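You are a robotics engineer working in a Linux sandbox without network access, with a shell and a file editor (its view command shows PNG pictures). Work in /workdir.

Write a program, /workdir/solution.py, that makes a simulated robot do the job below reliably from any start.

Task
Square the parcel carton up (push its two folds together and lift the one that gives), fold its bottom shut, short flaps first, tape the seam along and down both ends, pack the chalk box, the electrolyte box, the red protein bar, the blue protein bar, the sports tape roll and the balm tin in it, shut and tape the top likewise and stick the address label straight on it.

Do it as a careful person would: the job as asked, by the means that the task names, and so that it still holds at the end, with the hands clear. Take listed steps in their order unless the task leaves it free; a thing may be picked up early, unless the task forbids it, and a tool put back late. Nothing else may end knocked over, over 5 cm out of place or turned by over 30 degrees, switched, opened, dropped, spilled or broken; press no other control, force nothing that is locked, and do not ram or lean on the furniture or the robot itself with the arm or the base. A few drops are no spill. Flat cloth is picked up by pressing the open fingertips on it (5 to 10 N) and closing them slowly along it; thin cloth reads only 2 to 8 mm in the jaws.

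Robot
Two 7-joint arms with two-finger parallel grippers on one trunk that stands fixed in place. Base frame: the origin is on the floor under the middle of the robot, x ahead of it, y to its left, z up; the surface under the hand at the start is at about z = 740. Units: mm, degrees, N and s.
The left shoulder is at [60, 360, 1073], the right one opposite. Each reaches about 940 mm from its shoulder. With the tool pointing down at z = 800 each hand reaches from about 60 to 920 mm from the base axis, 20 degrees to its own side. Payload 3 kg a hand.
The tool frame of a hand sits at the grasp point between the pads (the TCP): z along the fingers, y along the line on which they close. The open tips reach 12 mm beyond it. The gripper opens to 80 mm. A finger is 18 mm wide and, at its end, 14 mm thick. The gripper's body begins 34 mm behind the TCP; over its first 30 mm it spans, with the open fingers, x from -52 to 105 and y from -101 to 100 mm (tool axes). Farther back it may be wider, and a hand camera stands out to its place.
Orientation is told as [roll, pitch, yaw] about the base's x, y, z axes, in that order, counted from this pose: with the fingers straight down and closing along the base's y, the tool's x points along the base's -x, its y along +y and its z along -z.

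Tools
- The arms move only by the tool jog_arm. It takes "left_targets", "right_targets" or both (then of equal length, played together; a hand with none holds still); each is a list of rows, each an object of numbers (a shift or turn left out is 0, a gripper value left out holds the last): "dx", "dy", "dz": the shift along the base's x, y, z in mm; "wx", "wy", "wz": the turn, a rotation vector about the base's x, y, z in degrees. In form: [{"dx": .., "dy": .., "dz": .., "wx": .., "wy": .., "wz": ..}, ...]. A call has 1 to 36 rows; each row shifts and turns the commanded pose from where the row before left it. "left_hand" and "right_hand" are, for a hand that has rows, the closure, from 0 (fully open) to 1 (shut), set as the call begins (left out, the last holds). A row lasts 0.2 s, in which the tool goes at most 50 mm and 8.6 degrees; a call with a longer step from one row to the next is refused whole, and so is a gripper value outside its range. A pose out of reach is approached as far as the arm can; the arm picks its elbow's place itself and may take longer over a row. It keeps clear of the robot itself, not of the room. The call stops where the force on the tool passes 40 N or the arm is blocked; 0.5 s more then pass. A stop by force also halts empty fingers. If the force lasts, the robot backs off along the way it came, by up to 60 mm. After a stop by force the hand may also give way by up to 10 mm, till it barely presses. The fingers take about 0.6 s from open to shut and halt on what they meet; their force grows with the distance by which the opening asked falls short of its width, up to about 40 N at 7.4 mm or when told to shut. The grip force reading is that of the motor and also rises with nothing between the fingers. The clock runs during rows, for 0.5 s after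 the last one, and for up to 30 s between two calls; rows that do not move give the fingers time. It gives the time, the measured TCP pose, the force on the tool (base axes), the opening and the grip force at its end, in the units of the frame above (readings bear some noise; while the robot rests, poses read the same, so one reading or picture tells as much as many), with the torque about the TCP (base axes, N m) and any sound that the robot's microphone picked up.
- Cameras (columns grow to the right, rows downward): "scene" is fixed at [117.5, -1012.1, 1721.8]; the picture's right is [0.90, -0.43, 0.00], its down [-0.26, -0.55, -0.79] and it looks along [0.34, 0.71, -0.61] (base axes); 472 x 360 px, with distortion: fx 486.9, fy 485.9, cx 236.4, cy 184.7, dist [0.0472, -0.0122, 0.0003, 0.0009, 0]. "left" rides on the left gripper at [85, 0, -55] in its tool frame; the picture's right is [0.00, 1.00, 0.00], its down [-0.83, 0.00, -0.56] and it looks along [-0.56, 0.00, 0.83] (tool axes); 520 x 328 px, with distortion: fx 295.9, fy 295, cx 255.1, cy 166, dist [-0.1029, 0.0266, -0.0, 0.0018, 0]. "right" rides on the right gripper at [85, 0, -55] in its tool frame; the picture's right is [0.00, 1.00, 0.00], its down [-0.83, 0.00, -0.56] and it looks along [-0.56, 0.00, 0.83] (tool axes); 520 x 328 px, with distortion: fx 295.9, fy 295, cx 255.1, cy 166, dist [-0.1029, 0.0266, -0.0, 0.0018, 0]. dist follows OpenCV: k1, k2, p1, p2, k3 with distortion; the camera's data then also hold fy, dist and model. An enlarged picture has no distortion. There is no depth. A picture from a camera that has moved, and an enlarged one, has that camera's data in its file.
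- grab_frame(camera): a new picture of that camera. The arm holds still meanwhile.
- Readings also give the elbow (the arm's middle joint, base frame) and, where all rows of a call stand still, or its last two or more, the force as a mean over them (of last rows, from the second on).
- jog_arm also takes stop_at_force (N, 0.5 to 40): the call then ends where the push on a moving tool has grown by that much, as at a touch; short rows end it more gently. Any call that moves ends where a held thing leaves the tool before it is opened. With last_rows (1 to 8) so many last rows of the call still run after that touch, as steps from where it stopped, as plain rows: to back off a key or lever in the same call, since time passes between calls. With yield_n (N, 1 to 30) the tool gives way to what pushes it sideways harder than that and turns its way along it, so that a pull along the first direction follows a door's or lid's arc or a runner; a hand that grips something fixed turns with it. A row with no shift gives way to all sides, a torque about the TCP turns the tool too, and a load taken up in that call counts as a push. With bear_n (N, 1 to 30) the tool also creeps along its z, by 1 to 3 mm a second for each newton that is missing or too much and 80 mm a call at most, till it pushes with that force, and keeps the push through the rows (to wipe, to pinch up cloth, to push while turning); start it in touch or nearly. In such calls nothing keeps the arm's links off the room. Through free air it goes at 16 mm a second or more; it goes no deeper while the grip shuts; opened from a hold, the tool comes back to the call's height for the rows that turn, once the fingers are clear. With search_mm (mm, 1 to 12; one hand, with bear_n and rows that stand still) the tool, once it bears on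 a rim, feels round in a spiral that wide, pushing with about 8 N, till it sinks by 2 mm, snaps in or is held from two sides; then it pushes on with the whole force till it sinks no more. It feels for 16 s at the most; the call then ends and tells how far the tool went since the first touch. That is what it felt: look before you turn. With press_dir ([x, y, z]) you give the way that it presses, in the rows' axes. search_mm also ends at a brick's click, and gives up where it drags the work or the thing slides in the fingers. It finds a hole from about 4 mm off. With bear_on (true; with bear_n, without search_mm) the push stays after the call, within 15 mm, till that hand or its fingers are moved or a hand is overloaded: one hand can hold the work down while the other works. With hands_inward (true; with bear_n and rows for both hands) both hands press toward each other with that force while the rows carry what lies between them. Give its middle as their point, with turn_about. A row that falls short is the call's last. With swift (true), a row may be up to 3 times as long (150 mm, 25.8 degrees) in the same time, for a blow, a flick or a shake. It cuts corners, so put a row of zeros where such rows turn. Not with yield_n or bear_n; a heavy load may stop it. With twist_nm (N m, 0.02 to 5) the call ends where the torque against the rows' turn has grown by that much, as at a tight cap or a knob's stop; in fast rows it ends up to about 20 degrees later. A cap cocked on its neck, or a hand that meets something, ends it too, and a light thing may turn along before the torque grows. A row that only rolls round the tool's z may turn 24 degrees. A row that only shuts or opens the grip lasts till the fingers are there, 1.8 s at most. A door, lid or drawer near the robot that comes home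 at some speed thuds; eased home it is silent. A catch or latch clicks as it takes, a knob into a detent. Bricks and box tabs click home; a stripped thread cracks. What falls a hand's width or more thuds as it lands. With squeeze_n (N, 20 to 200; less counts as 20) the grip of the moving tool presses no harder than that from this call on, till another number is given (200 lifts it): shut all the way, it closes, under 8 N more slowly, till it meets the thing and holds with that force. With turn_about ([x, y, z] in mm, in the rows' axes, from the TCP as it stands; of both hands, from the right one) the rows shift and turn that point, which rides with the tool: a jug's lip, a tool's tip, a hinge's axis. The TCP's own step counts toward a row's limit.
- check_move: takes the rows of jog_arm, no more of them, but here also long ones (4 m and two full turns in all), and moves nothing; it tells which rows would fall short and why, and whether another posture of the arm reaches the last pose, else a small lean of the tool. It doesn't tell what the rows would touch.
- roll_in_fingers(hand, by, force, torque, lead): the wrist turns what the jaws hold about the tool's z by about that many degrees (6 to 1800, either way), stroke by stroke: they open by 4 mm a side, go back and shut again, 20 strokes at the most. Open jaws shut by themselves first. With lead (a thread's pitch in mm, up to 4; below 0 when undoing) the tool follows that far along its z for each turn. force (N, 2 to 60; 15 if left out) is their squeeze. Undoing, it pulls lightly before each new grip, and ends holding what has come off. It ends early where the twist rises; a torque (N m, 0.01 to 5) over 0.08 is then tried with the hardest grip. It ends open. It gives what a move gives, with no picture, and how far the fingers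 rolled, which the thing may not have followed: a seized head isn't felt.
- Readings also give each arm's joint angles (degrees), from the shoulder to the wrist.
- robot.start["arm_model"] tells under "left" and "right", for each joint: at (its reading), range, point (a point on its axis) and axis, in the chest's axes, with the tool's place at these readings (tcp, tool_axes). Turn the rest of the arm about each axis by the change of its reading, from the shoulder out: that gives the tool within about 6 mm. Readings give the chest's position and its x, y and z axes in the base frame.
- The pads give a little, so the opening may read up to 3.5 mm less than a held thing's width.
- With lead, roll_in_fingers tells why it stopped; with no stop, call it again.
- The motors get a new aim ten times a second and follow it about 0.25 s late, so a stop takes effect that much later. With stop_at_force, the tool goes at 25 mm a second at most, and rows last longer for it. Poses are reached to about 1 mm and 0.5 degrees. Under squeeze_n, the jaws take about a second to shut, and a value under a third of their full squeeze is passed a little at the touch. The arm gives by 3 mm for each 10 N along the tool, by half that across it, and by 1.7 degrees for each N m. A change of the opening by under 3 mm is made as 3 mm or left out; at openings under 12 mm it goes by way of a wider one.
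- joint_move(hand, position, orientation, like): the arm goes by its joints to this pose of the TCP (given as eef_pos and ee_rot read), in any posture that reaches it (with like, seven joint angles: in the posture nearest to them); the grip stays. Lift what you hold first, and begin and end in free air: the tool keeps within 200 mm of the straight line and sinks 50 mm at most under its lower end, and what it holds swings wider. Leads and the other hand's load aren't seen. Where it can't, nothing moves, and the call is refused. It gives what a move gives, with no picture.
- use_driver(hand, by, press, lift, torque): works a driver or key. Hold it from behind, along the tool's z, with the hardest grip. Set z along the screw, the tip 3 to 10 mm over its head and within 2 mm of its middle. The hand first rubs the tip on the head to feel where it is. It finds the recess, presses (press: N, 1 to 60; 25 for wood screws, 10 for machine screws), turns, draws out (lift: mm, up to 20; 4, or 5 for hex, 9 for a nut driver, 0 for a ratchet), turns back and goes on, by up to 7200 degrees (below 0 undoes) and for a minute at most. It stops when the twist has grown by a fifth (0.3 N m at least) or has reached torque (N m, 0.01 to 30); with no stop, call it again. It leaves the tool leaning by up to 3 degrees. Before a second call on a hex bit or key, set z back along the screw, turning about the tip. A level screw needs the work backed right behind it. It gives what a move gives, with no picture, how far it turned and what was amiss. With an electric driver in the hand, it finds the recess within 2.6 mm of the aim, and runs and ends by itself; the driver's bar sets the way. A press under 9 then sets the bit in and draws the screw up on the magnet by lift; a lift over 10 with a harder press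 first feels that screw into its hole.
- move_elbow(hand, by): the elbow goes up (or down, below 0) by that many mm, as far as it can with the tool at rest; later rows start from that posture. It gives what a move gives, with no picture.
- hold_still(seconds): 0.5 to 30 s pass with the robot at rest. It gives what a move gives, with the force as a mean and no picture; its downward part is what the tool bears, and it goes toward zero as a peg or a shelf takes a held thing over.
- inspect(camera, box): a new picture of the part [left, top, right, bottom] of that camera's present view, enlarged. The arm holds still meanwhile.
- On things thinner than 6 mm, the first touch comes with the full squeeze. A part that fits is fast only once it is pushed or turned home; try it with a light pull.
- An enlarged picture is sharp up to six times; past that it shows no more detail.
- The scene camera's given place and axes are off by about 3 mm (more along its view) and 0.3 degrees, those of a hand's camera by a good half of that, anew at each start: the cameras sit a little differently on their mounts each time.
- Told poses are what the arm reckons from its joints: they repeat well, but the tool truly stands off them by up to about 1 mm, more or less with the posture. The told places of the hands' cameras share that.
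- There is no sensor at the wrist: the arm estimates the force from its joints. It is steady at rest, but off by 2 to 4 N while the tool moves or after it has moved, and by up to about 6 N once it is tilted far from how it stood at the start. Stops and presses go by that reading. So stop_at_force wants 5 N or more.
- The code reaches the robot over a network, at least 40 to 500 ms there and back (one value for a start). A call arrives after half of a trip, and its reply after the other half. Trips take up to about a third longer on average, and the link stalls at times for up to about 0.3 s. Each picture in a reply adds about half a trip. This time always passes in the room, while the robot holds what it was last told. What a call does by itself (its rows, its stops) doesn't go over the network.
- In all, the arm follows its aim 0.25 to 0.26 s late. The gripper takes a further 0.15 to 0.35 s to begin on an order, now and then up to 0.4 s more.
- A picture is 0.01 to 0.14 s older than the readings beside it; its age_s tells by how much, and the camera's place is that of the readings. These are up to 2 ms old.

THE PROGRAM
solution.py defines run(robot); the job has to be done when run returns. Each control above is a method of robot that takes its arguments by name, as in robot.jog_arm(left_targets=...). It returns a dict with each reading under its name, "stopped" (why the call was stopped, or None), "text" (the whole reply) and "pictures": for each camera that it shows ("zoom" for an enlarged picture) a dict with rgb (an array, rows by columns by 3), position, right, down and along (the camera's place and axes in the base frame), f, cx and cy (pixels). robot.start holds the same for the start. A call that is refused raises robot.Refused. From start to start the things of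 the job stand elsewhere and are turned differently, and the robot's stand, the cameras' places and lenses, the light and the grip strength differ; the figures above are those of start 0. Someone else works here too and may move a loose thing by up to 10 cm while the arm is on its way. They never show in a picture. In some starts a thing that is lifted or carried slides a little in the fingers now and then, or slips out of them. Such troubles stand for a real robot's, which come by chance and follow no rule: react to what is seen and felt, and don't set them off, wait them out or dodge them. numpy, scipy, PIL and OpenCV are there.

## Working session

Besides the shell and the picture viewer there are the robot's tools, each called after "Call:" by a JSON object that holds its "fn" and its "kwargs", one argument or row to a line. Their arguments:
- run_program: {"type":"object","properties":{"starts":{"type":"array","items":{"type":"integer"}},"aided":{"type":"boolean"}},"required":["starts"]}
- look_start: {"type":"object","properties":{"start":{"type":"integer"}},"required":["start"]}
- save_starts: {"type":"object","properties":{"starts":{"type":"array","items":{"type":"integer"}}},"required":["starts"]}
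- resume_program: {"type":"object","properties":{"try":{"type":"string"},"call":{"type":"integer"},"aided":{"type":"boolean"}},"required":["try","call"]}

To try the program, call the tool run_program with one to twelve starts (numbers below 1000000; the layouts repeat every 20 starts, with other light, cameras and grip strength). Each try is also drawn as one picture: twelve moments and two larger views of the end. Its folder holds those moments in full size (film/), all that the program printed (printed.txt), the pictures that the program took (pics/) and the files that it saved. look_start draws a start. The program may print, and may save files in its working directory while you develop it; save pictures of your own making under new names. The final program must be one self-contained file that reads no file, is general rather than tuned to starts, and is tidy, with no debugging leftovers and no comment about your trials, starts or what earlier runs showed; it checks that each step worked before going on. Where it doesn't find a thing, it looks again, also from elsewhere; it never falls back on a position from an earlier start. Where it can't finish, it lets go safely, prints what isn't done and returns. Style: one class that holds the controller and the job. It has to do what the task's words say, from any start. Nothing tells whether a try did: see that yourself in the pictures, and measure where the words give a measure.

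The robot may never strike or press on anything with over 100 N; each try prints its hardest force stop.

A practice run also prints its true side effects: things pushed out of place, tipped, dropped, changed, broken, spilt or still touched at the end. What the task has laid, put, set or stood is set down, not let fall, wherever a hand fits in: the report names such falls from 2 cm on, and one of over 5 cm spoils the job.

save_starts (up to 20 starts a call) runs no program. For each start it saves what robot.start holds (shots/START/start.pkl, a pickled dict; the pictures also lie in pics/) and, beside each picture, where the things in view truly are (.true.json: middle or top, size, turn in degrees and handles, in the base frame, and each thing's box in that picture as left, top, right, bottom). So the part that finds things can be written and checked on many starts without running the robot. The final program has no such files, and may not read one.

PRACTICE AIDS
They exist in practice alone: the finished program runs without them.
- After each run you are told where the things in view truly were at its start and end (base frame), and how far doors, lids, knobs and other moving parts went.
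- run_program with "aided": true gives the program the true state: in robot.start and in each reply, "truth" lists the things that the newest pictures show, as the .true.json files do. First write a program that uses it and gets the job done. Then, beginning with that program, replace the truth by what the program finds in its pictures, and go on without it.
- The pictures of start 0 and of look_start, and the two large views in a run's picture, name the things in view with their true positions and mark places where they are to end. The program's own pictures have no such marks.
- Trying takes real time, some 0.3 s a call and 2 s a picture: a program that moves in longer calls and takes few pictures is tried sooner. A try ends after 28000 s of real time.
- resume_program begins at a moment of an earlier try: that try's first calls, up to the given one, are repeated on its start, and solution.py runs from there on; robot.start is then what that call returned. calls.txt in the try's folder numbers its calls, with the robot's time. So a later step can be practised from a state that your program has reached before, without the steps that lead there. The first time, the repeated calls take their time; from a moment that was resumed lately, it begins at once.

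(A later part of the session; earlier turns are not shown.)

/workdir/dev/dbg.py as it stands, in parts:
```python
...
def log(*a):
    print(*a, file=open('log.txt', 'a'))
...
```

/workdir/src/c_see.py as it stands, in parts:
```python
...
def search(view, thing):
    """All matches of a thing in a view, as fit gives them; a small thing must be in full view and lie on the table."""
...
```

Call:
{"fn": "run_program", "kwargs": {
  "starts": [228,232,235,237,243,246],
  "aided": true
}}

```text
start 228: the program ran to its end; ended at 1357 s after 782 calls; force stops 0; side effects: sports tape roll was let fall 4 cm into its place; picture: runs/109_start228/film.png
truly, at the start (base frame, mm): parcel carton middle [661.0, 30.0, 742.0], turned -117.0 degrees; chalk box middle [561.0, 460.0, 757.0], turned -175.0 degrees; parcel carton inside top [621.0, 50.0, 828.0], turned -117.0 degrees; electrolyte box middle [722.0, 309.0, 753.0], turned 175.0 degrees; red protein bar middle [549.0, 341.0, 749.0], turned 23.0 degrees; blue protein bar middle [822.0, 171.0, 749.0], turned -81.0 degrees; sports tape roll middle [732.0, 475.0, 752.0], turned 108.0 degrees; balm tin middle [500.0, 251.0, 751.0], turned -15.0 degrees; address label middle [794.0, -465.0, 815.0], turned -93.0 degrees; parcel carton back wall middle [584.0, -121.0, 752.0], turned to 178.0 degrees (shut 90.0, open 0.0); parcel carton back bottom flap middle [500.0, -79.0, 752.0], turned to 0.0 degrees (shut 90.0, open 0.0); parcel carton right wall middle [568.0, -153.0, 745.0], turned to 2.0 degrees (shut 90.0, open 0.0); parcel carton right bottom flap middle [488.0, -112.0, 745.0], turned to -0.0 degrees (shut 90.0, open 0.0); parcel carton back top flap middle [667.0, -164.0, 752.0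], turned to 0.0 degrees (shut 90.0, open 0.0); parcel carton right top flap middle [648.0, -193.0, 745.0], turned to -0.0 degrees (shut 90.0, open 0.0); parcel carton front bottom flap middle [577.0, 73.0, 742.0], turned to 0.0 degrees (shut 90.0, open 0.0)
truly, at the end (base frame, mm): parcel carton middle [661.0, -5.0, 792.0], turned -63.0 degrees; chalk box middle [626.0, -22.0, 761.0], turned -152.0 degrees; electrolyte box middle [550.0, -60.0, 757.0], turned 28.0 degrees; blue protein bar middle [551.0, -60.0, 798.0], turned -152.0 degrees; sports tape roll middle [554.0, -526.0, 752.0], turned -6.0 degrees; balm tin middle [500.0, 251.0, 751.0], turned -15.0 degrees; address label middle [794.0, -465.0, 815.0], turned -93.0 degrees; parcel carton left top flap middle [528.0, 64.0, 882.0], turned to 0.0 degrees (shut 90.0, open 0.0); parcel carton right top flap middle [639.0, -153.0, 882.0], turned to -0.0 degrees (shut 90.0, open 0.0); parcel carton back top flap middle [507.0, -84.0, 886.0], turned to 1.1 degrees (shut 90.0, open 0.0)
truly, parts that move: parcel carton back wall turns from 90 (shut) to 0 (open) degrees: 178 at the start, 47 to 178 on the way, 90.1 at the end; parcel carton back bottom flap turns from 90 (shut) to 0 (open) degrees: 0 at the start, -2.1 to 90.3 on the way, 90.2 at the end; parcel carton right wall turns from 90 (shut) to 0 (open) degrees: 2 at the start, 2 to 133 on the way, 89.9 at the end; parcel carton right bottom flap turns from 90 (shut) to 0 (open) degrees: -0 at the start, -0 to 120 on the way, 89.9 at the end; parcel carton back top flap turns from 90 (shut) to 0 (open) degrees: 0 at the start, 0 to 1.4 on the way, 1.1 at the end; parcel carton right top flap turns from 90 (shut) to 0 (open) degrees: -0 at the start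, -0 to -0 on the way, -0 at the end; parcel carton front bottom flap turns from 90 (shut) to 0 (open) degrees: 0 at the start, -1.5 to 90.3 on the way, 90.2 at the end; parcel carton left wall turns from 90 (shut) to 0 (open) degrees: 2 at the start, 2 to 133 on the way, 89.9 at the end
Trouble in trying to tape the bottom: the strip is not whole
Trouble in trying to tape the bottom: the strip is not whole
Trouble in trying to pack the sports tape roll: test
Trouble in trying to pack the sports tape roll: test
Trouble in trying to pack the sports tape roll: stopped in row 5 (right hand): the force on the tool changed by as much as was asked; the commanded pose now lies on the row's line, as far along as the tool got
Trouble in trying to pack the sports tape roll: stopped in row 5 (right hand): the force on the tool changed by as much as was asked; the commanded pose now lies on the row's line, as far along as the tool got
Trouble in trying to pack the sports tape roll: stopped in row 5 (right hand): the force on the tool changed by as much as was asked; the commanded pose now lies on the row's line, as far along as the tool got
Trouble in trying to pack the sports tape roll: stopped in row 5 (right hand): the force on the tool changed by as much as was asked; the commanded pose now lies on the row's line, as far along as the tool got
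Not done: pack the sports tape roll, pack the balm tin, fold the top shut, tape the top, take the label, stick the label on, put the tape gun back.

start 232: the program ran to its end; ended at 1488 s after 818 calls; force stops 0; side effects: none; picture: runs/109_start232/film.png
truly, at the start (base frame, mm): parcel carton middle [588.0, 37.0, 742.0], turned -81.0 degrees; chalk box middle [737.0, 275.0, 757.0], turned -23.0 degrees; parcel carton inside top [544.0, 30.0, 828.0], turned -81.0 degrees; electrolyte box middle [505.0, 341.0, 753.0], turned -173.0 degrees; red protein bar middle [508.0, 217.0, 749.0], turned 21.0 degrees; blue protein bar middle [616.0, 245.0, 749.0], turned -115.0 degrees; sports tape roll middle [565.0, 428.0, 752.0], turned -73.0 degrees; balm tin middle [877.0, 270.0, 751.0], turned 40.0 degrees; address label middle [777.0, -461.0, 815.0], turned -122.0 degrees; red tape gun middle [682.0, -299.0, 769.0], turned 4.0 degrees; parcel carton back wall middle [616.0, -131.0, 752.0], turned to 178.0 degrees (shut 90.0, open 0.0); parcel carton right wall middle [622.0, -165.0, 745.0], turned to 2.0 degrees (shut 90.0, open 0.0); parcel carton back top flap middle [708.0, -115.0, 752.0], turned to 0.0 degrees (shut 90.0, open 0.0); parcel carton right bottom flap middle [533.0, -180.0, 745.0], turned to -0.0 degrees (shut 90.0, open 0.0); parcel carton back bottom flap middle [523.0, -146.0, 752.0], turned to 0.0 degrees (shut 90.0, open 0.0); parcel carton left bottom flap middle [493.0, 57.0, 749.0], turned to 0.0 degrees (shut 90.0, open 0.0)
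truly, at the end (base frame, mm): parcel carton middle [666.0, 19.0, 792.0], turned -62.0 degrees; address label middle [550.0, -44.0, 845.0], turned 27.0 degrees
truly, parts that move: parcel carton back wall turns from 90 (shut) to 0 (open) degrees: 178 at the start, 46.7 to 178 on the way, 90.1 at the end; parcel carton right wall turns from 90 (shut) to 0 (open) degrees: 2 at the start, 2 to 133.3 on the way, 89.9 at the end; parcel carton back top flap turns from 90 (shut) to 0 (open) degrees: 0 at the start, -2.4 to 90.3 on the way, 90.2 at the end; parcel carton right bottom flap turns from 90 (shut) to 0 (open) degrees: -0 at the start, -0 to 120 on the way, 89.7 at the end; parcel carton back bottom flap turns from 90 (shut) to 0 (open) degrees: 0 at the start, -1.9 to 90.3 on the way, 90 at the end; parcel carton left bottom flap turns from 90 (shut) to 0 (open) degrees: 0 at the start, -0.2 to 120.8 on the way, 89.7 at the end; parcel carton left wall turns from 90 (shut) to 0 (open) degrees: 2 at the start, 2 to 133.3 on the way, 89.9 at the end; parcel carton front top flap turns from 90 (shut) to 0 (open) degrees: 0 at the start, -2.5 to 90.3 on the way, 90.2 at the end
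Trouble in trying to pack the balm tin: test
Trouble in trying to pack the balm tin: stopped in row 7 (right hand): the held thing left the tool; the commanded pose is now the measured one
Trouble in trying to pack the balm tin: test
The parcel is packed, taped and labelled.

start 235: the program ran to its end; ended at 1629 s after 745 calls; force stops 0; side effects: none; picture: runs/109_start235/film.png
truly, at the start (base frame, mm): parcel carton middle [551.0, -26.0, 742.0], turned -58.0 degrees; chalk box middle [803.0, 107.0, 757.0], turned -80.0 degrees; parcel carton inside top [513.0, -50.0, 828.0], turned -58.0 degrees; electrolyte box middle [591.0, 251.0, 753.0], turned 12.0 degrees; red protein bar middle [687.0, 169.0, 749.0], turned -88.0 degrees; blue protein bar middle [665.0, 428.0, 749.0], turned -173.0 degrees; sports tape roll middle [441.0, 266.0, 752.0], turned 55.0 degrees; balm tin middle [491.0, 371.0, 751.0], turned 150.0 degrees; address label middle [545.0, -510.0, 815.0], turned -111.0 degrees; parcel carton back bottom flap middle [561.0, -220.0, 752.0], turned to 0.0 degrees (shut 90.0, open 0.0); parcel carton back wall middle [641.0, -171.0, 752.0], turned to 178.0 degrees (shut 90.0, open 0.0); parcel carton right bottom flap middle [583.0, -248.0, 745.0], turned to -0.0 degrees (shut 90.0, open 0.0); parcel carton left top flap middle [609.0, 51.0, 749.0], turned to 0.0 degrees (shut 90.0, open 0.0); red tape gun middle [673.0, -353.0, 769.0], turned 3.0 degrees; parcel carton front top flap middle [631.0, 23.0, 742.0], turned to 0.0 degrees (shut 90.0, open 0.0); parcel carton back top flap middle [720.0, -122.0, 752.0], turned to 0.0 degrees (shut 90.0, open 0.0)
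truly, at the end (base frame, mm): parcel carton middle [612.0, -8.0, 792.0], turned -62.0 degrees; address label middle [495.0, -67.0, 845.0], turned 28.0 degrees
truly, parts that move: parcel carton back bottom flap turns from 90 (shut) to 0 (open) degrees: 0 at the start, -2.3 to 90.3 on the way, 90 at the end; parcel carton back wall turns from 90 (shut) to 0 (open) degrees: 178 at the start, 47.3 to 178 on the way, 90.1 at the end; parcel carton right bottom flap turns from 90 (shut) to 0 (open) degrees: -0 at the start, -0 to 119.7 on the way, 89.7 at the end; parcel carton left top flap turns from 90 (shut) to 0 (open) degrees: 0 at the start, 0 to 119.6 on the way, 89.9 at the end; parcel carton front top flap turns from 90 (shut) to 0 (open) degrees: 0 at the start, -2.1 to 90.3 on the way, 90.2 at the end; parcel carton back top flap turns from 90 (shut) to 0 (open) degrees: 0 at the start, -2.8 to 90.3 on the way, 90.2 at the end; parcel carton left wall turns from 90 (shut) to 0 (open) degrees: 2 at the start, 2 to 132.7 on the way, 89.9 at the end; parcel carton left bottom flap turns from 90 (shut) to 0 (open) degrees: 0 at the start, 0 to 120 on the way, 89.7 at the end
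Trouble in trying to pack the blue protein bar: test
Trouble in trying to pack the blue protein bar: test
The parcel is packed, taped and labelled.

start 237: the program ran to its end; ended at 1032 s after 557 calls; force stops 0; side effects: blue protein bar was let fall 3 cm into its place; picture: runs/109_start237/film.png
truly, at the start (base frame, mm): parcel carton middle [537.0, 99.0, 742.0], turned -93.0 degrees; chalk box middle [700.0, 521.0, 757.0], turned 96.0 degrees; parcel carton inside top [492.0, 101.0, 828.0], turned -93.0 degrees; electrolyte box middle [640.0, 416.0, 753.0], turned 168.0 degrees; red protein bar middle [500.0, 342.0, 749.0], turned -165.0 degrees; blue protein bar middle [442.0, 434.0, 749.0], turned -62.0 degrees; sports tape roll middle [656.0, 265.0, 752.0], turned -57.0 degrees; balm tin middle [532.0, 481.0, 751.0], turned 86.0 degrees; address label middle [645.0, -463.0, 815.0], turned -73.0 degrees; parcel carton back wall middle [527.0, -71.0, 752.0], turned to 178.0 degrees (shut 90.0, open 0.0); parcel carton back bottom flap middle [433.0, -65.0, 752.0], turned to 0.0 degrees (shut 90.0, open 0.0); parcel carton right wall middle [525.0, -106.0, 745.0], turned to 2.0 degrees (shut 90.0, open 0.0); parcel carton back top flap middle [620.0, -76.0, 752.0], turned to 0.0 degrees (shut 90.0, open 0.0); parcel carton right bottom flap middle [435.0, -101.0, 745.0], turned to -0.0 degrees (shut 90.0, open 0.0); parcel carton right top flap middle [614.0, -111.0, 745.0], turned to -0.0 degrees (shut 90.0, open 0.0); parcel carton left wall middle [539.0, 134.0, 749.0], turned to 2.0 degrees (shut 90.0, open 0.0)
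truly, at the end (base frame, mm): parcel carton middle [614.0, 15.0, 792.0], turned -62.0 degrees; chalk box middle [581.0, -5.0, 761.0], turned -151.0 degrees; parcel carton inside top [537.0, -26.0, 748.0], turned -62.0 degrees; electrolyte box middle [504.0, -45.0, 757.0], turned 28.0 degrees; red protein bar middle [504.0, -45.0, 779.0], turned 29.0 degrees; blue protein bar middle [515.0, -571.0, 749.0], turned 83.0 degrees; sports tape roll middle [656.0, 265.0, 752.0], turned -57.0 degrees; balm tin middle [532.0, 481.0, 751.0], turned 86.0 degrees; address label middle [645.0, -463.0, 815.0], turned -73.0 degrees; parcel carton left top flap middle [480.0, 82.0, 882.0], turned to 0.0 degrees (shut 90.0, open 0.0); parcel carton back top flap middle [461.0, -66.0, 886.0], turned to 1.2 degrees (shut 90.0, open 0.0); parcel carton right top flap middle [594.0, -133.0, 882.0], turned to 0.7 degrees (shut 90.0, open 0.0)
truly, parts that move: parcel carton back wall turns from 90 (shut) to 0 (open) degrees: 178 at the start, 47.1 to 178 on the way, 90.1 at the end; parcel carton back bottom flap turns from 90 (shut) to 0 (open) degrees: 0 at the start, -1.6 to 90.3 on the way, 90.2 at the end; parcel carton right wall turns from 90 (shut) to 0 (open) degrees: 2 at the start, 2 to 132.9 on the way, 89.9 at the end; parcel carton back top flap turns from 90 (shut) to 0 (open) degrees: 0 at the start, 0 to 1.4 on the way, 1.2 at the end; parcel carton right bottom flap turns from 90 (shut) to 0 (open) degrees: -0 at the start, -0.1 to 119.6 on the way, 89.9 at the end; parcel carton right top flap turns from 90 (shut) to 0 (open) degrees: -0 at the start, -0 to 0.7 on the way, 0.7 at the end; parcel carton left wall turns from 90 (shut) to 0 (open) degrees: 2 at the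 start, 2 to 132.9 on the way, 89.9 at the end; parcel carton left top flap turns from 90 (shut) to 0 (open) degrees: 0 at the start, 0 to 0 on the way, 0 at the end
Trouble in trying to pack the blue protein bar: test
Trouble in trying to pack the blue protein bar: test
Trouble in trying to pack the blue protein bar: stopped in row 5 (right hand): the force on the tool changed by as much as was asked; the commanded pose now lies on the row's line, as far along as the tool got
Trouble in trying to pack the blue protein bar: stopped in row 5 (right hand): the force on the tool changed by as much as was asked; the commanded pose now lies on the row's line, as far along as the tool got
Trouble in trying to pack the blue protein bar: stopped in row 5 (right hand): the force on the tool changed by as much as was asked; the commanded pose now lies on the row's line, as far along as the tool got
Trouble in trying to pack the blue protein bar: stopped in row 5 (right hand): the force on the tool changed by as much as was asked; the commanded pose now lies on the row's line, as far along as the tool got
Not done: pack the blue protein bar, pack the sports tape roll, pack the balm tin, fold the top shut, tape the top, take the label, stick the label on, put the tape gun back.

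start 243: the program ran to its end; ended at 1376 s after 662 calls; force stops 0; side effects: none; picture: runs/109_start243/film.png
truly, at the start (base frame, mm): parcel carton middle [602.0, 20.0, 742.0], turned -81.0 degrees; chalk box middle [758.0, 235.0, 757.0], turned 157.0 degrees; parcel carton inside top [558.0, 13.0, 828.0], turned -81.0 degrees; electrolyte box middle [404.0, 171.0, 753.0], turned -87.0 degrees; red protein bar middle [363.0, 53.0, 749.0], turned -101.0 degrees; blue protein bar middle [512.0, 212.0, 749.0], turned 79.0 degrees; sports tape roll middle [477.0, 374.0, 752.0], turned 87.0 degrees; balm tin middle [560.0, 391.0, 751.0], turned 105.0 degrees; address label middle [640.0, -514.0, 815.0], turned -85.0 degrees; parcel carton back wall middle [628.0, -148.0, 752.0], turned to 178.0 degrees (shut 90.0, open 0.0); parcel carton back top flap middle [721.0, -134.0, 752.0], turned to 0.0 degrees (shut 90.0, open 0.0); parcel carton back bottom flap middle [535.0, -162.0, 752.0], turned to 0.0 degrees (shut 90.0, open 0.0); leaflet middle [878.0, -144.0, 873.0], turned -84.0 degrees; red tape gun middle [586.0, -333.0, 769.0], turned -7.0 degrees; parcel carton front top flap middle [695.0, 34.0, 742.0], turned to 0.0 degrees (shut 90.0, open 0.0); parcel carton left wall middle [596.0, 55.0, 749.0], turned to 2.0 degrees (shut 90.0, open 0.0)
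truly, at the end (base frame, mm): parcel carton middle [611.0, -5.0, 792.0], turned -62.0 degrees; address label middle [496.0, -65.0, 845.0], turned 28.0 degrees
truly, parts that move: parcel carton back wall turns from 90 (shut) to 0 (open) degrees: 178 at the start, 47.2 to 178 on the way, 90.1 at the end; parcel carton back top flap turns from 90 (shut) to 0 (open) degrees: 0 at the start, -1.5 to 90.3 on the way, 90.2 at the end; parcel carton back bottom flap turns from 90 (shut) to 0 (open) degrees: 0 at the start, -2.7 to 90.3 on the way, 90 at the end; parcel carton front top flap turns from 90 (shut) to 0 (open) degrees: 0 at the start, -1.3 to 90.3 on the way, 90.2 at the end; parcel carton left wall turns from 90 (shut) to 0 (open) degrees: 2 at the start, 2 to 132.8 on the way, 89.9 at the end; parcel carton left bottom flap turns from 90 (shut) to 0 (open) degrees: 0 at the start, 0 to 120.3 on the way, 89.7 at the end; parcel carton front bottom flap turns from 90 (shut) to 0 (open) degrees: 0 at the start, -2.1 to 90.3 on the way, 90 at the end; parcel carton left top flap turns from 90 (shut) to 0 (open) degrees: 0 at the start, 0 to 120.2 on the way, 89.9 at the end
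The parcel is packed, taped and labelled.

start 246: the program ran to its end; ended at 1412 s after 714 calls; force stops 1, the hardest at 70 N; side effects: sports tape roll was let fall 5 cm into its place; picture: runs/109_start246/film.png
truly, at the start (base frame, mm): parcel carton middle [438.0, 65.0, 742.0], turned -90.0 degrees; chalk box middle [661.0, 186.0, 757.0], turned 110.0 degrees; parcel carton inside top [393.0, 65.0, 828.0], turned -90.0 degrees; electrolyte box middle [588.0, 417.0, 753.0], turned 66.0 degrees; red protein bar middle [304.0, 367.0, 749.0], turned 71.0 degrees; blue protein bar middle [439.0, 227.0, 749.0], turned 19.0 degrees; sports tape roll middle [598.0, 275.0, 752.0], turned 23.0 degrees; balm tin middle [440.0, 392.0, 751.0], turned -114.0 degrees; leaflet middle [807.0, -25.0, 873.0], turned -90.0 degrees; parcel carton back top flap middle [532.0, -105.0, 752.0], turned to 0.0 degrees (shut 90.0, open 0.0); parcel carton front top flap middle [532.0, 65.0, 742.0], turned to 0.0 degrees (shut 90.0, open 0.0); parcel carton left top flap middle [528.0, 100.0, 749.0], turned to 0.0 degrees (shut 90.0, open 0.0); parcel carton left wall middle [438.0, 100.0, 749.0], turned to 2.0 degrees (shut 90.0, open 0.0); parcel carton back wall middle [438.0, -105.0, 752.0], turned to 178.0 degrees (shut 90.0, open 0.0); parcel carton left bottom flap middle [348.0, 100.0, 749.0], turned to 0.0 degrees (shut 90.0, open 0.0); parcel carton front bottom flap middle [344.0, 65.0, 742.0], turned to 0.0 degrees (shut 90.0, open 0.0)
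truly, at the end (base frame, mm): parcel carton middle [550.0, -6.0, 792.0], turned -64.0 degrees; chalk box middle [515.0, -23.0, 761.0], turned -153.0 degrees; electrolyte box middle [439.0, -60.0, 757.0], turned -154.0 degrees; red protein bar middle [439.0, -61.0, 779.0], turned 27.0 degrees; blue protein bar middle [440.0, -61.0, 798.0], turned -153.0 degrees; balm tin middle [533.0, 461.0, 751.0], turned -114.0 degrees; address label middle [513.0, -465.0, 815.0], turned -90.0 degrees; parcel carton left top flap middle [419.0, 67.0, 882.0], turned to 0.0 degrees (shut 90.0, open 0.0); parcel carton right top flap middle [524.0, -152.0, 882.0], turned to 1.4 degrees (shut 90.0, open 0.0); parcel carton back top flap middle [394.0, -80.0, 886.0], turned to 1.1 degrees (shut 90.0, open 0.0)
truly, parts that move: parcel carton back top flap turns from 90 (shut) to 0 (open) degrees: 0 at the start, 0 to 1.3 on the way, 1.1 at the end; parcel carton front top flap turns from 90 (shut) to 0 (open) degrees: 0 at the start, -1.7 to 1.7 on the way, -0.4 at the end; parcel carton left top flap turns from 90 (shut) to 0 (open) degrees: 0 at the start, 0 to 0 on the way, 0 at the end; parcel carton left wall turns from 90 (shut) to 0 (open) degrees: 2 at the start, 2 to 132.5 on the way, 89.9 at the end; parcel carton back wall turns from 90 (shut) to 0 (open) degrees: 178 at the start, 47.5 to 178 on the way, 90.1 at the end; parcel carton left bottom flap turns from 90 (shut) to 0 (open) degrees: 0 at the start, -0.3 to 120.7 on the way, 89.9 at the end; parcel carton front bottom flap turns from 90 (shut) to 0 (open) degrees: 0 at the start, -3.1 to 90.3 on the way, 90.2 at the end; parcel carton right top flap turns from 90 (shut) to 0 (open) degrees: -0 at the start,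 -0 to 1.4 on the way, 1.4 at the end
Trouble in trying to pack the sports tape roll: test
Trouble in trying to pack the sports tape roll: test
Trouble in trying to pack the sports tape roll: the right arm does not reach
Trouble in trying to pack the sports tape roll: right hand out of reach, approached as far as the arm can: row 2 (row 2: the arm is stretched; short by 32.0 mm and 0.0 degrees)
Trouble in trying to pack the sports tape roll: the right arm does not reach
Trouble in trying to pack the sports tape roll: right hand out of reach, approached as far as the arm can: row 2 (row 2: the arm is stretched; short by 11.0 mm and 0.0 degrees)
Not done: pack the sports tape roll, pack the balm tin, fold the top shut, tape the top, take the label, stick the label on, put the tape gun back.
```

```bash
cd /workdir; grep -n "== tape the bottom" -A75 runs/109_start228/log.txt | cut -c1-190 | grep -v "^[0-9]*-     left\|^[0-9]*-     right" | grep -v " see " | sed 's/^[0-9]*-//' | head -70
```

```text
44:== tape the bottom step 5 #173 t343
48 lifted #189 t369  L [0,1,17] o64.3 m42 R [0,1,-6] o22.1 g21 m40
49 inhand 0.98 [ 2.  0. -4.] true [-1. -1. 26.] [-95. -19.  32.] #195 t377 [502, -89, 876] -62.0 90  L [0,1,17] o64.3 m42 R [1,2,-4] o22.1 m39
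50 wall #197 t381  L [0,1,17] o64.3 m42 R [2,-2,-4] o23.4 m24 rip
51 up #198 t384  L [0,2,17] o64.3 m42 R [2,-1,0] o24.8 m29 rip, rip
52 over #199 t387  L [0,2,17] o64.3 m42 R [0,1,-3] o22.1 m33
53 felt 7.5 #204 t391  L [0,2,16] o64.3 m42 R [1,1,6] o22.1 m32
54 top #205 t394  L [0,2,17] o64.3 m42 R [1,1,8] o22.1 m34 rip, rip
55 brace #212 t405  L [-3,4,26] o65.9 m47 R [1,1,6] o22.2 m34
56 end #213 t409  L [-1,4,26] o65.9 m47 R [0,2,5] o22.4 m46 rip, rip, rip
57 corner #215 t413  L [0,4,26] o65.9 m47 R [-1,4,-2] o23.4 m43
58 down give 1.00 #216 t416  L [0,3,26] o65.9 m47 R [-1,6,-3] o28.6 m40 rip
59 cut #217 t418  L [0,4,26] o65.9 m47 R [-2,5,-1] o25.9 m36 snap
60 away #219 t424  L [-1,5,27] o65.9 m47 R [0,1,-6] o22.1 m42
62 tape 2 46 56 59 55 77 76 76 77 77 78 77 78 78 79 78 79 78 80 79 | 71 73 72 75 74 54 54 55 57 58 60 62 63 63 65 66 67 69 70 72 #240 t459 [503, -88, 876] -62.0 90  L [-1,0,1] o65.9 m41 R
TROUBLE seal:1509 Trouble('the strip is not whole')
63 trouble #241 t459 [503, -88, 876] -62.0 90  L [-1,0,1] o65.9 m41 R [0,0,0] o52.0 m43
65 again #259 t483 [503, -88, 876] -62.0 90  L [-2,2,14] o65.9 m42 R [0,1,0] o68.0 m48
69 lifted #275 t507  L [0,2,13] o65.9 m42 R [0,1,-7] o22.1 g21 m42
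70 inhand 0.98 [ 1.8  0.  -4.2] true [-2. -1. 26.] [-95. -19.  32.] #281 t516 [504, -88, 876] -62.0 90  L [-1,2,13] o65.9 m42 R [0,1,-4] o22.1 m39
71 wall #283 t521  L [-1,2,13] o65.9 m42 R [1,-2,-2] o23.4 m24 rip
72 up #284 t524  L [-1,3,13] o65.9 m42 R [3,-3,0] o25.0 m28 rip, rip
73 over #285 t527  L [-1,2,13] o65.9 m42 R [0,1,-3] o22.1 m32
74 felt 7.5 #290 t531  L [-1,2,13] o65.9 m42 R [2,1,5] o22.1 m32
75 top #291 t534  L [0,1,13] o65.9 m42 R [1,0,9] o22.1 m34 rip, rip
76 brace #298 t544  L [-2,3,27] o65.9 m47 R [1,2,6] o22.2 m34
77 end #299 t548  L [0,2,26] o65.9 m47 R [0,3,3] o22.6 m45 rip, rip, rip
78 corner #301 t552  L [-1,3,26] o65.9 m47 R [-1,4,-3] o23.4 m43
79 down give 1.00 #302 t554  L [0,2,26] o65.9 m47 R [-1,6,-2] o28.6 m40 rip
80 cut #303 t556  L [0,2,26] o65.9 m47 R [-2,5,-1] o25.9 m36 snap
81 away #305 t562  L [0,2,26] o65.9 m47 R [1,2,-3] o22.1 m42
83 tape 1 45 55 59 55 77 77 77 77 76 77 78 77 78 78 79 79 79 80 80 | 72 73 73 76 76 54 55 57 57 59 61 62 64 66 66 68 69 70 72 72 #326 t597 [505, -87, 876] -62.0 90  L [0,0,2] o65.9 m41 R 
TROUBLE seal:1509 Trouble('the strip is not whole')
84 trouble #327 t597 [505, -87, 876] -62.0 90  L [0,0,2] o65.9 m41 R [1,0,-2] o52.0 m43
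86 again #345 t621 [506, -87, 876] -62.0 90  L [-3,2,16] o65.9 m42 R [1,1,-1] o68.0 m48
90 lifted #361 t646  L [-2,4,15] o65.9 m42 R [-1,0,-5] o22.1 g21 m43
91 inhand 0.98 [ 3.   0.  -6.1] true [-1. -2. 25.] [-94. -20.  32.] #367 t654 [506, -87, 876] -62.0 90  L [-3,4,15] o65.9 m42 R [0,1,-3] o22.1 m40
92 wall #369 t659  L [-3,4,15] o65.9 m42 R [2,-3,-4] o23.7 m25 rip
93 up #370 t662  L [-2,4,15] o65.9 m42 R [3,-2,0] o25.0 m29 rip, rip
94 over #371 t665  L [-2,3,14] o65.9 m42 R [0,1,-4] o22.1 m34
95 felt 9.0 #375 t668  L [-2,3,14] o65.9 m42 R [1,1,3] o22.1 m33
96 top #376 t671  L [-3,3,15] o65.9 m42 R [0,1,5] o22.1 m35 rip, rip
97 brace #383 t682  L [-2,4,24] o65.8 m45 R [1,2,3] o22.1 m35
98 end #384 t686  L [0,2,24] o65.8 m45 R [1,0,3] o22.2 m47 rip, rip, rip
99 corner #386 t690  L [0,2,24] o65.8 m45 R [0,3,-1] o23.5 m44
100 down give 1.00 #387 t692  L [0,2,24] o65.8 m45 R [-1,5,-2] o28.6 m40 rip
101 cut #388 t694  L [1,2,24] o65.8 m45 R [-2,5,0] o26.1 m37 snap
102 away #390 t700  L [0,4,24] o65.8 m45 R [0,2,-4] o22.1 m42
   refused joint_move it found no way there; nothing moved
104 tape 53 56 54 56 55 78 78 78 78 78 77 77 78 78 79 79 79 79 80 80 | 70 72 72 71 73 54 55 57 58 60 60 62 64 65 66 67 69 70 71 73 #413 t737 [506, -86, 876] -62.0 90  L [1,1,2] o65.9 m41
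== keep the room free step 6 #413 t737
== turn the carton over step 7 #413 t737
108 clamped #425 t756 [507, -87, 877] -62.0 90  L [-6,12,1] o0.0 m37 R [7,-9,2] o49.0 m54
109 tipped #428 t763 [616, -26, 921] -66.0 177  L [-6,11,3] o0.0 m36 R [6,-11,2] o49.0 m28
110 lies #432 t769 [621, -24, 915] -68.0 180  L [-1,-1,1] o0.0 m28 R [3,1,1] o49.0 m20
```

```bash
cd /workdir && for s in 228 237 246; do echo "=== $s"; grep -n "ASTRAY right" -A60 runs/109_start$s/log.txt | cut -c1-175 | grep -v "^[0-9]*-     left" | sed 's/^[0-9]*-//' | head -30; done
```

```text
=== 228
193:ASTRAY right sports tape roll [ 523. -492.]
TROUBLE pack:1775 Trouble('test')
178 trouble #679 t1202  L [0,0,1] o79.8 m48 R [0,1,-1] o79.8 m29
     right [522, -493, 810] [-26, 19, 5, 145, -36, 5, 42]
179   inside sports tape roll 0.0000
      forms 0.80 0.64
180   see sports tape roll q0.80 [557, -523, 0]  
181   see tape gun q0.99 [620, -479, -28]  
182   see tape gun q0.98 [620, -479, -28]  
TROUBLE pack:1769 pick:1823 recover:1037 move_gun_off:1057 take_gun:1612 _move2:2095 Trouble("stopped in row 5 (right hand): the force on the tool changed by as much as wa
183 trouble #706 t1243 [661, -5, 792] -63.0 90  L [0,1,2] o79.8 m48 R [-1,2,0] o79.8 m34
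     right [583, -454, 778] [-10, 31, -8, 126, -102, 1, -66]
184   inside sports tape roll 0.0000
185   see tape gun q0.99 [620, -479, -28]  
186   see tape gun q0.98 [620, -479, -28]  
TROUBLE pack:1769 pick:1823 recover:1037 move_gun_off:1057 take_gun:1612 _move2:2095 Trouble("stopped in row 5 (right hand): the force on the tool changed by as much as wa
187 trouble #729 t1277 [661, -5, 792] -63.0 90  L [1,0,2] o79.8 m48 R [-1,0,0] o79.8 m35
     right [584, -453, 778] [-10, 31, -8, 126, -102, 2, -66]
188   inside sports tape roll 0.0000 ('true', -412, -249, 12, -34, 180)
189   see tape gun q0.99 [620, -479, -28] err -0.0 -1.1 -0.2 
190   see tape gun q0.99 [620, -479, -28] err -0.2 -1.1 -0.2 
TROUBLE pack:1769 pick:1823 recover:1037 move_gun_off:1057 take_gun:1612 _move2:2095 Trouble("stopped in row 5 (right hand): the force on the tool changed by as much as wa
191 trouble #752 t1312 [661, -5, 792] -63.0 90  L [0,1,1] o79.8 m47 R [0,1,2] o80.0 m35
     right [583, -454, 778] [-10, 31, -8, 126, -101, 2, -66]
192   inside sports tape roll 0.0000
193   see tape gun q0.99 [620, -479, -28]  
194   see tape gun q0.98 [620, -479, -28]  
TROUBLE pack:1769 pick:1823 recover:1037 move_gun_off:1057 take_gun:1612 _move2:2095 Trouble("stopped in row 5 (right hand): the force on the tool changed by as much as wa
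195 trouble #775 t1347 [661, -5, 792] -63.0 90  L [0,0,1] o79.8 m48 R [-2,0,5] o79.8 m34
     right [583, -453, 778] [-10, 31, -8, 126, -102, 1, -66]
=== 237
131:ASTRAY right blue protein bar [ 509. -510.]
TROUBLE pack:1775 Trouble('test')
124 trouble #438 t800 [614, 15, 792] -62.0 90  L [-1,0,-1] o80.0 m41 R [1,0,-1] o79.8 m30
     right [508, -509, 811] [3, 18, -21, 144, -18, 14, 85]
125   inside blue protein bar 0.0000 ('true', -468, -280, 9, -35, 180)
      forms 0.94 0.76 ([515.0, -571.0, 749.0], 83.0, 180)
126   see blue protein bar q0.94 [516, -572, 82] err 0.6 -1.1 -1.2 
127   see blue protein bar q0.94 [516, -573, 82] err 0.7 -2.4 -1.2 
128   see blue protein bar q0.99 [516, -570, 83] err 1.0 0.7 -0.1 
129   see blue protein bar q0.83 [516, -571, 83] err 1.5 0.2 -0.3 
130 room right -8 #467 t854  L [0,1,0] o80.0 m41 R [0,0,0] o57.8 m33
TROUBLE pack:1769 pick:1829 _move2:2095 Trouble("stopped in row 5 (right hand): the force on the tool changed by as much as was asked; the commanded pose now lies on the r
131 trouble #469 t857 [614, 15, 792] -62.0 90  L [-1,1,0] o80.0 m41 R [-1,0,1] o57.8 m35
     right [516, -572, 765] [-2, 30, -20, 136, -7, 14, 84]
132   inside blue protein bar 0.0000 ('true', -468, -280, 9, -35, 180)
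133   see blue protein bar q0.95 [516, -573, 82] err 0.6 -2.0 -1.2 
134   see blue protein bar q0.99 [516, -570, 83] err 1.1 0.7 -0.2 
135   see blue protein bar q0.82 [517, -570, 83] err 1.6 1.0 -0.1 
136 room right -8 #494 t908  L [-1,1,-1] o80.0 m41 R [0,0,-1] o58.2 m33
TROUBLE pack:1769 pick:1829 _move2:2095 Trouble("stopped in row 5 (right hand): the force on the tool changed by as much as was asked; the commanded pose now lies on the r
137 trouble #496 t911 [614, 15, 792] -62.0 90  L [0,0,-1] o80.0 m41 R [0,0,1] o58.2 m35
     right [518, -570, 764] [-3, 30, -18, 136, -7, 14, 84]
138   inside blue protein bar 0.0000 ('true', -468, -280, 9, -35, 180)
139   see blue protein bar q0.94 [516, -573, 82] err 0.7 -1.8 -0.7 
140   see blue protein bar q0.99 [516, -570, 83] err 1.2 1.5 -0.3 
141   see blue protein bar q0.81 [516, -571, 83] err 1.5 0.4 -0.3 
142 room right -8 #521 t963  L [0,2,0] o80.0 m41 R [-1,1,-1] o58.0 m30
TROUBLE pack:1769 pick:1829 _move2:2095 Trouble("stopped in row 5 (right hand): the force on the tool changed by as much as was asked; the commanded pose now lies on the r
143 trouble #523 t966 [614, 15, 792] -62.0 90  L [0,2,-1] o80.0 m41 R [-1,0,0] o58.0 m31
     right [516, -570, 765] [-5, 29, -17, 136, -11, 13, 88]
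=== 246
175:ASTRAY right sports tape roll [ 883. -407.]
TROUBLE pack:1775 Trouble('test')
162 trouble #599 t1169 [550, -6, 792] -64.0 90  L [0,0,0] o80.0 m35 R [1,-1,-3] o80.0 m30
     right [882, -408, 810] [-3, 67, 1, 53, -7, 48, 25]
163   inside sports tape roll 0.0000 ('true', -513, 216, 12, 3, 180)
      forms 0.57 0.63 ([905.0, -402.0, 752.0], 31.0, 180)
164   see sports tape roll q0.63 [898, -404, 77] err -6.8 -1.7 -44.1 FAIL
      forms 0.39 0.42 ([905.0, -402.0, 752.0], 31.0, 180)
165   see sports tape roll q0.42 [901, -402, 83] err -3.7 -0.2 -37.9 FAIL
      forms 0.00 0.00
166   see sports tape roll q0.00 None  FAIL
      forms 0.54 0.57 ([905.0, -402.0, 752.0], 31.0, 180)
167   see sports tape roll q0.57 [897, -402, 105] err -7.8 0.3 -15.5 FAIL
      forms 0.00 0.00
168   see sports tape roll q0.00 None  FAIL
      forms 0.00 0.00
169   see sports tape roll q0.00 None  FAIL
      forms 0.80 0.80 ([905.0, -402.0, 752.0], 31.0, 180)
170   see sports tape roll q0.80 [906, -405, 0] err 0.8 -2.9 -30.9 
171   see sports tape roll q0.80 [906, -404, 0] err 0.6 -1.6 -30.9 
      plan right room -125 [ 902. -404.  891.]
TROUBLE pack:1769 pick:1827 approach:989 Trouble('the right arm does not reach')
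172 trouble #641 t1241 [550, -6, 792] -64.0 90  L [0,0,0] o80.0 m35 R [-1,0,-1] o78.3 m53
     right [737, -404, 1113] [1, 26, -6, 76, 3, 82, -5]
173   inside sports tape roll 0.0000 ('true', -513, 216, 12, 3, 180)
174   see sports tape roll q0.82 [905, -403, 0] err 0.5 -1.5 -30.9 
      plan right room -26 [ 901. -403.  891.]
175   see sports tape roll q0.79 [905, -403, 0] err 0.5 -0.8 -30.8 
TROUBLE pack:1769 pick:1827 approach:990 _move2:2095 Trouble('right hand out of reach, approached as far as the arm can: row 2 (row 2: the arm is stretched; short by 32.0 
176 trouble #664 t1295 [550, -6, 792] -64.0 90  L [-2,1,0] o80.0 m35 R [0,0,-2] o77.7 m2
```

```bash
cd /workdir && cat dev/tails101.py; python3 dev/tails101.py 108 228 230 232 235 237 241 243 246;  python3 dev/tails101.py 109 228 232 235 237 243 246; python3 dev/tails101.py 107 228 232 235 237 239 241 242 243 245 246
```

```text
import json,glob,numpy as np,os,sys,cv2
sys.path.insert(0,'/workdir')
import solution as S
from PIL import Image, ImageDraw
RUN=sys.argv[1]; starts=[int(a) for a in sys.argv[2:]]
def pic(f):
    d=json.load(open(f)); d={k:(np.array(v) if isinstance(v,list) else v) for k,v in d.items()}
    d['rgb']=np.asarray(Image.open(f[:-5]+'.png').convert('RGB')); return d
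def hand(d):
    y=d['right']; z=0.83*d['along']-0.56*d['down']; z/=np.linalg.norm(z); x=np.cross(y,z)
    T=np.column_stack([x,y,z]); return d['position']-T@S.CAMERA,T
tiles=[]
for s in starts:
    fs=sorted(glob.glob(f'runs/{RUN}_start{s}/pics/*.json'),key=lambda f:int(os.path.basename(f).split('_')[0]))
    L=[(f,np.array(json.load(open(f))['along'])) for f in fs]
    cal={h:S.calibrate([pic(f) for f in fs if f.endswith(h+'.json')][1:4]) for h in S.HANDS}
    pairs=[(f,g) for (f,a),(g,b) in zip(L,L[1:]) if f.endswith('left.json') and g.endswith('right.json') and abs(a[2]-b[2])<0.02 and np.linalg.norm(a[:2]+b[:2])<0.05 and (abs(a[2]+0.643)<.02 or abs(a[2]+.766)<.02)]
    out=[]
    if not pairs: print(s,"none"); continue
    for p in pairs:
        top=S.ON_LEGS if pic(p[0])["position"][2]+480*pic(p[0])["along"][2]>740+150 else S.UPRIGHT
        ds=[pic(f) for f in p]
        views=[S.sort_colours(d,cal[h],hand(d),80) for d,h in zip(ds,S.HANDS)]
        c=(ds[0]['position']+ds[1]['position'])/2; yaw=S.heading(ds[0]['position']-ds[1]['position'])
        g=S.vec(c[0],c[1],yaw)
        q,pose=S.fit(views,S.SHUT[top],g,True)
        tl=[]
        for d,v,side in zip(ds,views,(1,-1)):
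            downs=np.arange(6,100,1.0)
            con=S.taped(v,[(123*side,top-x) for x in downs],pose)
            ref=np.median(con[4:28]); k=np.argmax(con<ref/2) if (con<ref/2).any() else len(con)-1
            tl.append(int(downs[k]))
            A,H=np.meshgrid(np.linspace(-60,60,160),np.linspace(-5,110,154))
            pts=np.stack([np.full_like(A,123*side),A,top-H],-1)
            K=np.array([[d['f'],0,d['cx']],[0,d['fy'],d['cy']],[0,0,1]])
            im=cv2.remap(cv2.undistort(d['rgb'],K,d['dist']),S.project(v,S.placed(pts,pose)).astype(np.float32),None,cv2.INTER_CUBIC)
            im=im.astype(float); im=(im/np.percentile(im[30:120],98)*235).clip(0,255).astype('uint8')
            im=Image.fromarray(im); D=ImageDraw.Draw(im); y=int(55/115*154); D.line([(0,y),(20,y)],fill=(255,0,0)); D.line([(140,y),(160,y)],fill=(255,0,0))
            D.text((2,140),f"{s} {'bot' if top==S.ON_LEGS else 'top'} {'L' if side>0 else 'R'}",fill=(0,0,255)); tiles.append(im)
        out.append(f"q={q:.2f} off={np.round(pose-g,0)} tails={tl}")
    print(s,' | '.join(out))
M=Image.new('RGB',(162*8,156*((len(tiles)+7)//8)))
for k,t in enumerate(tiles): M.paste(t,((k%8)*162,(k//8)*156))
M.save(f'chk/tails{RUN}.png')
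228 q=0.97 off=[1. 2. 1.] tails=[63, 63] | q=0.97 off=[-0.  2.  1.] tails=[99, 99]
230 q=0.97 off=[1. 2. 1.] tails=[65, 64] | q=0.97 off=[2. 1. 1.] tails=[99, 99]
232 q=0.97 off=[2. 1. 1.] tails=[64, 61] | q=0.97 off=[2. 1. 1.] tails=[99, 99]
235 q=0.97 off=[1. 2. 2.] tails=[67, 65] | q=0.97 off=[2. 1. 1.] tails=[99, 99]
237 q=0.97 off=[ 1.  1. -0.] tails=[62, 61] | q=0.97 off=[0. 1. 1.] tails=[99, 99]
241 q=0.97 off=[-1.  1.  1.] tails=[63, 63] | q=0.97 off=[-0.  1.  1.] tails=[99, 99]
243 q=0.97 off=[0. 2. 2.] tails=[61, 60] | q=0.96 off=[0. 1. 2.] tails=[99, 99]
246 q=0.98 off=[1. 1. 1.] tails=[64, 63] | q=0.97 off=[ 1. -0.  1.] tails=[99, 99]
228 q=0.97 off=[1. 3. 0.] tails=[43, 62] | q=0.97 off=[ 2.  3. -0.] tails=[43, 63] | q=0.97 off=[1. 3. 0.] tails=[63, 63]
232 q=0.97 off=[2. 2. 0.] tails=[63, 61] | q=0.97 off=[1. 0. 1.] tails=[99, 99]
235 q=0.97 off=[0. 1. 2.] tails=[66, 66] | q=0.97 off=[1. 1. 1.] tails=[99, 99]
237 q=0.97 off=[1. 1. 1.] tails=[62, 61]
243 q=0.96 off=[1. 1. 2.] tails=[62, 59] | q=0.96 off=[1. 1. 2.] tails=[99, 99]
246 q=0.98 off=[2. 2. 1.] tails=[64, 64]
228 q=0.97 off=[-1.  3.  0.] tails=[64, 62]
232 q=0.97 off=[2. 2. 1.] tails=[63, 62] | q=0.97 off=[1. 1. 1.] tails=[99, 99]
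235 q=0.97 off=[2. 2. 2.] tails=[66, 66] | q=0.97 off=[1. 2. 1.] tails=[99, 99]
237 q=0.97 off=[2. 4. 0.] tails=[62, 62] | q=0.97 off=[2. 1. 2.] tails=[99, 99]
239 q=0.97 off=[-2.  3.  2.] tails=[63, 63] | q=0.97 off=[-0.  2.  1.] tails=[99, 99]
241 q=0.97 off=[ 1. -1.  1.] tails=[64, 63] | q=0.97 off=[-0.  1.  1.] tails=[99, 99]
242 q=0.97 off=[1. 2. 1.] tails=[62, 62] | q=0.97 off=[1. 1. 1.] tails=[99, 99]
243 q=0.96 off=[-1.  3.  2.] tails=[61, 59]
245 q=0.97 off=[1. 3. 0.] tails=[64, 61] | q=0.97 off=[1. 2. 0.] tails=[44, 99]
246 q=0.98 off=[1. 1. 1.] tails=[64, 64] | q=0.97 off=[1. 1. 1.] tails=[99, 99]
```

```bash
cd /workdir && python3 - <<'E'
import glob,re
rows=[]
for f in sorted(glob.glob('runs/10[2-9]_start*/log.txt')):
    cur={}
    for l in open(f):
        m=re.search(r'lifted .* g(\d+)',l)
        if m: cur=dict(g=int(m[1]))
        m=re.search(r'inhand \S+ \[(.*?)\] true \[(.*?)\]',l)
        if m: cur['slid']=' '.join(m[1].split()); cur['true']=' '.join(m[2].split())
        m=re.search(r'felt (\S+)',l)
        if m: cur['felt']=m[1]
        for k in('corner','down give','cut'):
            m=re.search(r'^\d+ '+k+r'.* R (\[.*?\]) o(\S+) m\d+ ?(.*)',l)
            if m: cur[k[:4]]=m[1]+' '+m[2]+' '+m[3]
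        m=re.search(r'^\d+ tape (-?\d+) ',l)
        if m and 'g' in cur: rows.append((cur['g'],f[5:8]+'_'+f.split('start')[1][:3],int(m[1]),cur)); cur={}
for g,n,t,c in sorted(rows,key=lambda r:(r[0],r[1][4:])):
    if g<=24 or t<20: print(g,n,'SHORT' if t<20 else '     ',c.get('slid'),'|',c.get('true'),'|',c.get('felt'),c.get('down'),'|',c.get('cut'))
print(len(rows))
E
```

```text
21 102_181       None | None | 7.5 [-2,2,-4] 28.6 rip | [-2,2,-4] 26.6 snap
21 104_228       2.3 0. -5.5 | -1. -1. 24. | 7.5 [-1,6,-3] 28.6 rip | [-1,4,0] 26.6 snap
21 107_228       1.9 0. -5.8 | -2. -1. 24. | 7.5 [-2,5,-3] 29.1 rip | [-1,5,0] 27.4 snap
21 108_228       1.8 0. -5. | -2. -2. 25. | 9.0 [-2,5,-3] 28.5 rip | [-1,6,-2] 25.8 
21 108_228       2.4 0. -6.2 | -1. -1. 25. | 9.0 [-2,6,-3] 28.5 rip | [-1,5,-2] 25.9 snap
21 109_228 SHORT 2. 0. -4. | -1. -1. 26. | 7.5 [-1,6,-3] 28.6 rip | [-2,5,-1] 25.9 snap
21 109_228 SHORT 1.8 0. -4.2 | -2. -1. 26. | 7.5 [-1,6,-2] 28.6 rip | [-2,5,-1] 25.9 snap
21 109_228       3. 0. -6.1 | -1. -2. 25. | 9.0 [-1,5,-2] 28.6 rip | [-2,5,0] 26.1 snap
21 102_42/       None | None | 9.0 [-2,2,-5] 29.0 rip | [0,-1,-2] 27.4 snap
22 108_237       1.7 0. -2.2 | -1. -2. 27. | 7.5 [-4,4,-5] 28.4 rip, snap, rip | [-1,2,-3] 26.6 snap
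23 107_237       1.7 0. -1.6 | -2. -1. 27. | 7.5 [-3,4,-6] 28.4 rip | [-2,2,-4] 26.4 snap
23 107_237       1. 0. -1.9 | -2. -1. 29. | 7.5 [-3,4,-6] 28.4 rip, snap, rip | [-1,2,-3] 26.4 snap
23 108_237       1.2 0. -1.6 | -1. -1. 28. | 7.5 [-3,3,-5] 28.4 rip | [-2,2,-3] 26.4 snap
23 109_237       1.6 0. -3.4 | -1. -1. 28. | 7.5 [-4,4,-5] 28.4 rip | [-2,3,-4] 26.4 snap
23 107_239       2. 0. -3.3 | -1. 0. 26. | 7.5 [-3,5,-7] 28.7 rip | [-2,4,-3] 26.8 snap
23 107_239       2.2 0. -1.1 | -1. -1. 28. | 7.5 [-4,3,-8] 28.5 rip, rip, snap, rip | [-2,2,-3] 26.8 snap
24 104_245 SHORT 3.3 0. -3.8 | 1. -1. 27. | 7.5 [-1,7,-3] 28.4 rip | [1,3,-1] 26.7 snap
24 104_245       2.2 0. -3.8 | 0. -1. 27. | 9.0 [-1,5,-3] 28.7 rip | [0,4,-2] 27.0 snap
24 107_245       3.1 0. -2.4 | 1. -0. 28. | 7.5 [-1,7,-3] 28.4 rip, rip | [1,3,-2] 27.0 snap
24 107_245       2. 0. -2.9 | -0. -0. 27. | 7.5 [-1,6,-3] 28.4 rip | [0,3,-1] 26.4 snap
75
```

```bash
cd /workdir && cat > solution.py <<'E'
import json
def run(robot):
    for cam in ("scene","right"):
        r = robot.grab_frame(camera=cam)
        for t in r.get("truth", []):
            s = json.dumps(t, default=str)
            if "gun" in s or t.get("name")=="parcel carton": print(cam, s[:700])
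    print(r["right_eef_pos"], r["right_ee_rot"], r["right_opening"], r["right_ft_torque"])
    robot.inspect(camera="scene", box=[150,90,310,210])
E
sed -n 213,219p runs/109_start228/calls.txt; grep -n "inhand" -B2 -A12 dev/dbg.py | head -50
```

```text
213 409.3 s jog_arm
214 411.9 s jog_arm
215 413.1 s jog_arm
216 415.5 s jog_arm
217 418.0 s jog_arm
218 419.5 s jog_arm
219 423.8 s jog_arm
42-        _keep(self.robot.grab_frame(camera=cam)['pictures'][cam], f't{self.k:03d}_' + tag.split()[0]); T = self.robot.T
43-    c = T.get('parcel carton', {})
44:    if tag.startswith('inhand') and 'red tape gun' in T:
45-        g = T['red tape gun']; p, R = self.pose('right'); a, b = [GUN_GRIP + GUN_TOOL @ R.T @ (np.array(x) - p) for x in (g['centre'], g['handles'][0])]; tag += ' true %s %s' % (a.round(), b.round())
46-    ang = {''.join(w[0] for w in n.split()[2:]) if not n.startswith('parcel carton b') else 'k' + ''.join(w[0] for w in n.split()[3:]): t['now'] for n, t in T.items() if 'now' in t}
47-    f = lambda h: str(np.round(self.last[h + '_wrist_force']).astype(int).tolist()).replace(' ', '') + (' T' + str(np.round(self.last[h + '_ft_torque'], 2).tolist()).replace(' ', '') if h in TORQUE else '') + ' o%.1f' % self.opening(h) + (' g%.0f' % self.last[h + '_grasp_force'] if tag.startswith('lifted') and h == 'right' else '') + ' m%.0f' % np.degrees(np.minimum(self.joints(h) - self.arms[h].low, self.arms[h].high - self.joints(h))).min()
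48-    log(f'{self.k}', tag, '#%d t%.0f' % (self.robot.n, self.last['clock']), *([[int(x) for x in c['centre']], c.get('yaw'), c.get('tilt')] if c else []), ' '.join(f'{k}={v:.0f}' for k, v in sorted(ang.items()) if abs(v) > 2.5 and abs(v - 90) > 2.5), 'L', f('left'), 'R', f('right'), *dict.fromkeys(self.robot.heard))
49-    self.robot.heard = []
50-def _true(self, name, pose):
51-    T = self.truths
52-    if name != 'carton':
53-        t = [t for n, t in T.items() if n.endswith({'label': 'address label'}.get(name, name))]
54-        return '' if not t or name == 'leaflet' else 'err %.1f %.1f %.1f' % (*(pose[:2] - t[0]['centre'][:2]), wrap(pose[2] - t[0]['yaw'], 90))
55-    s = shape_name(self.things[name]); cs = []; ss = []
56-    if s == 'FLAT' and 'parcel carton' in T:
```

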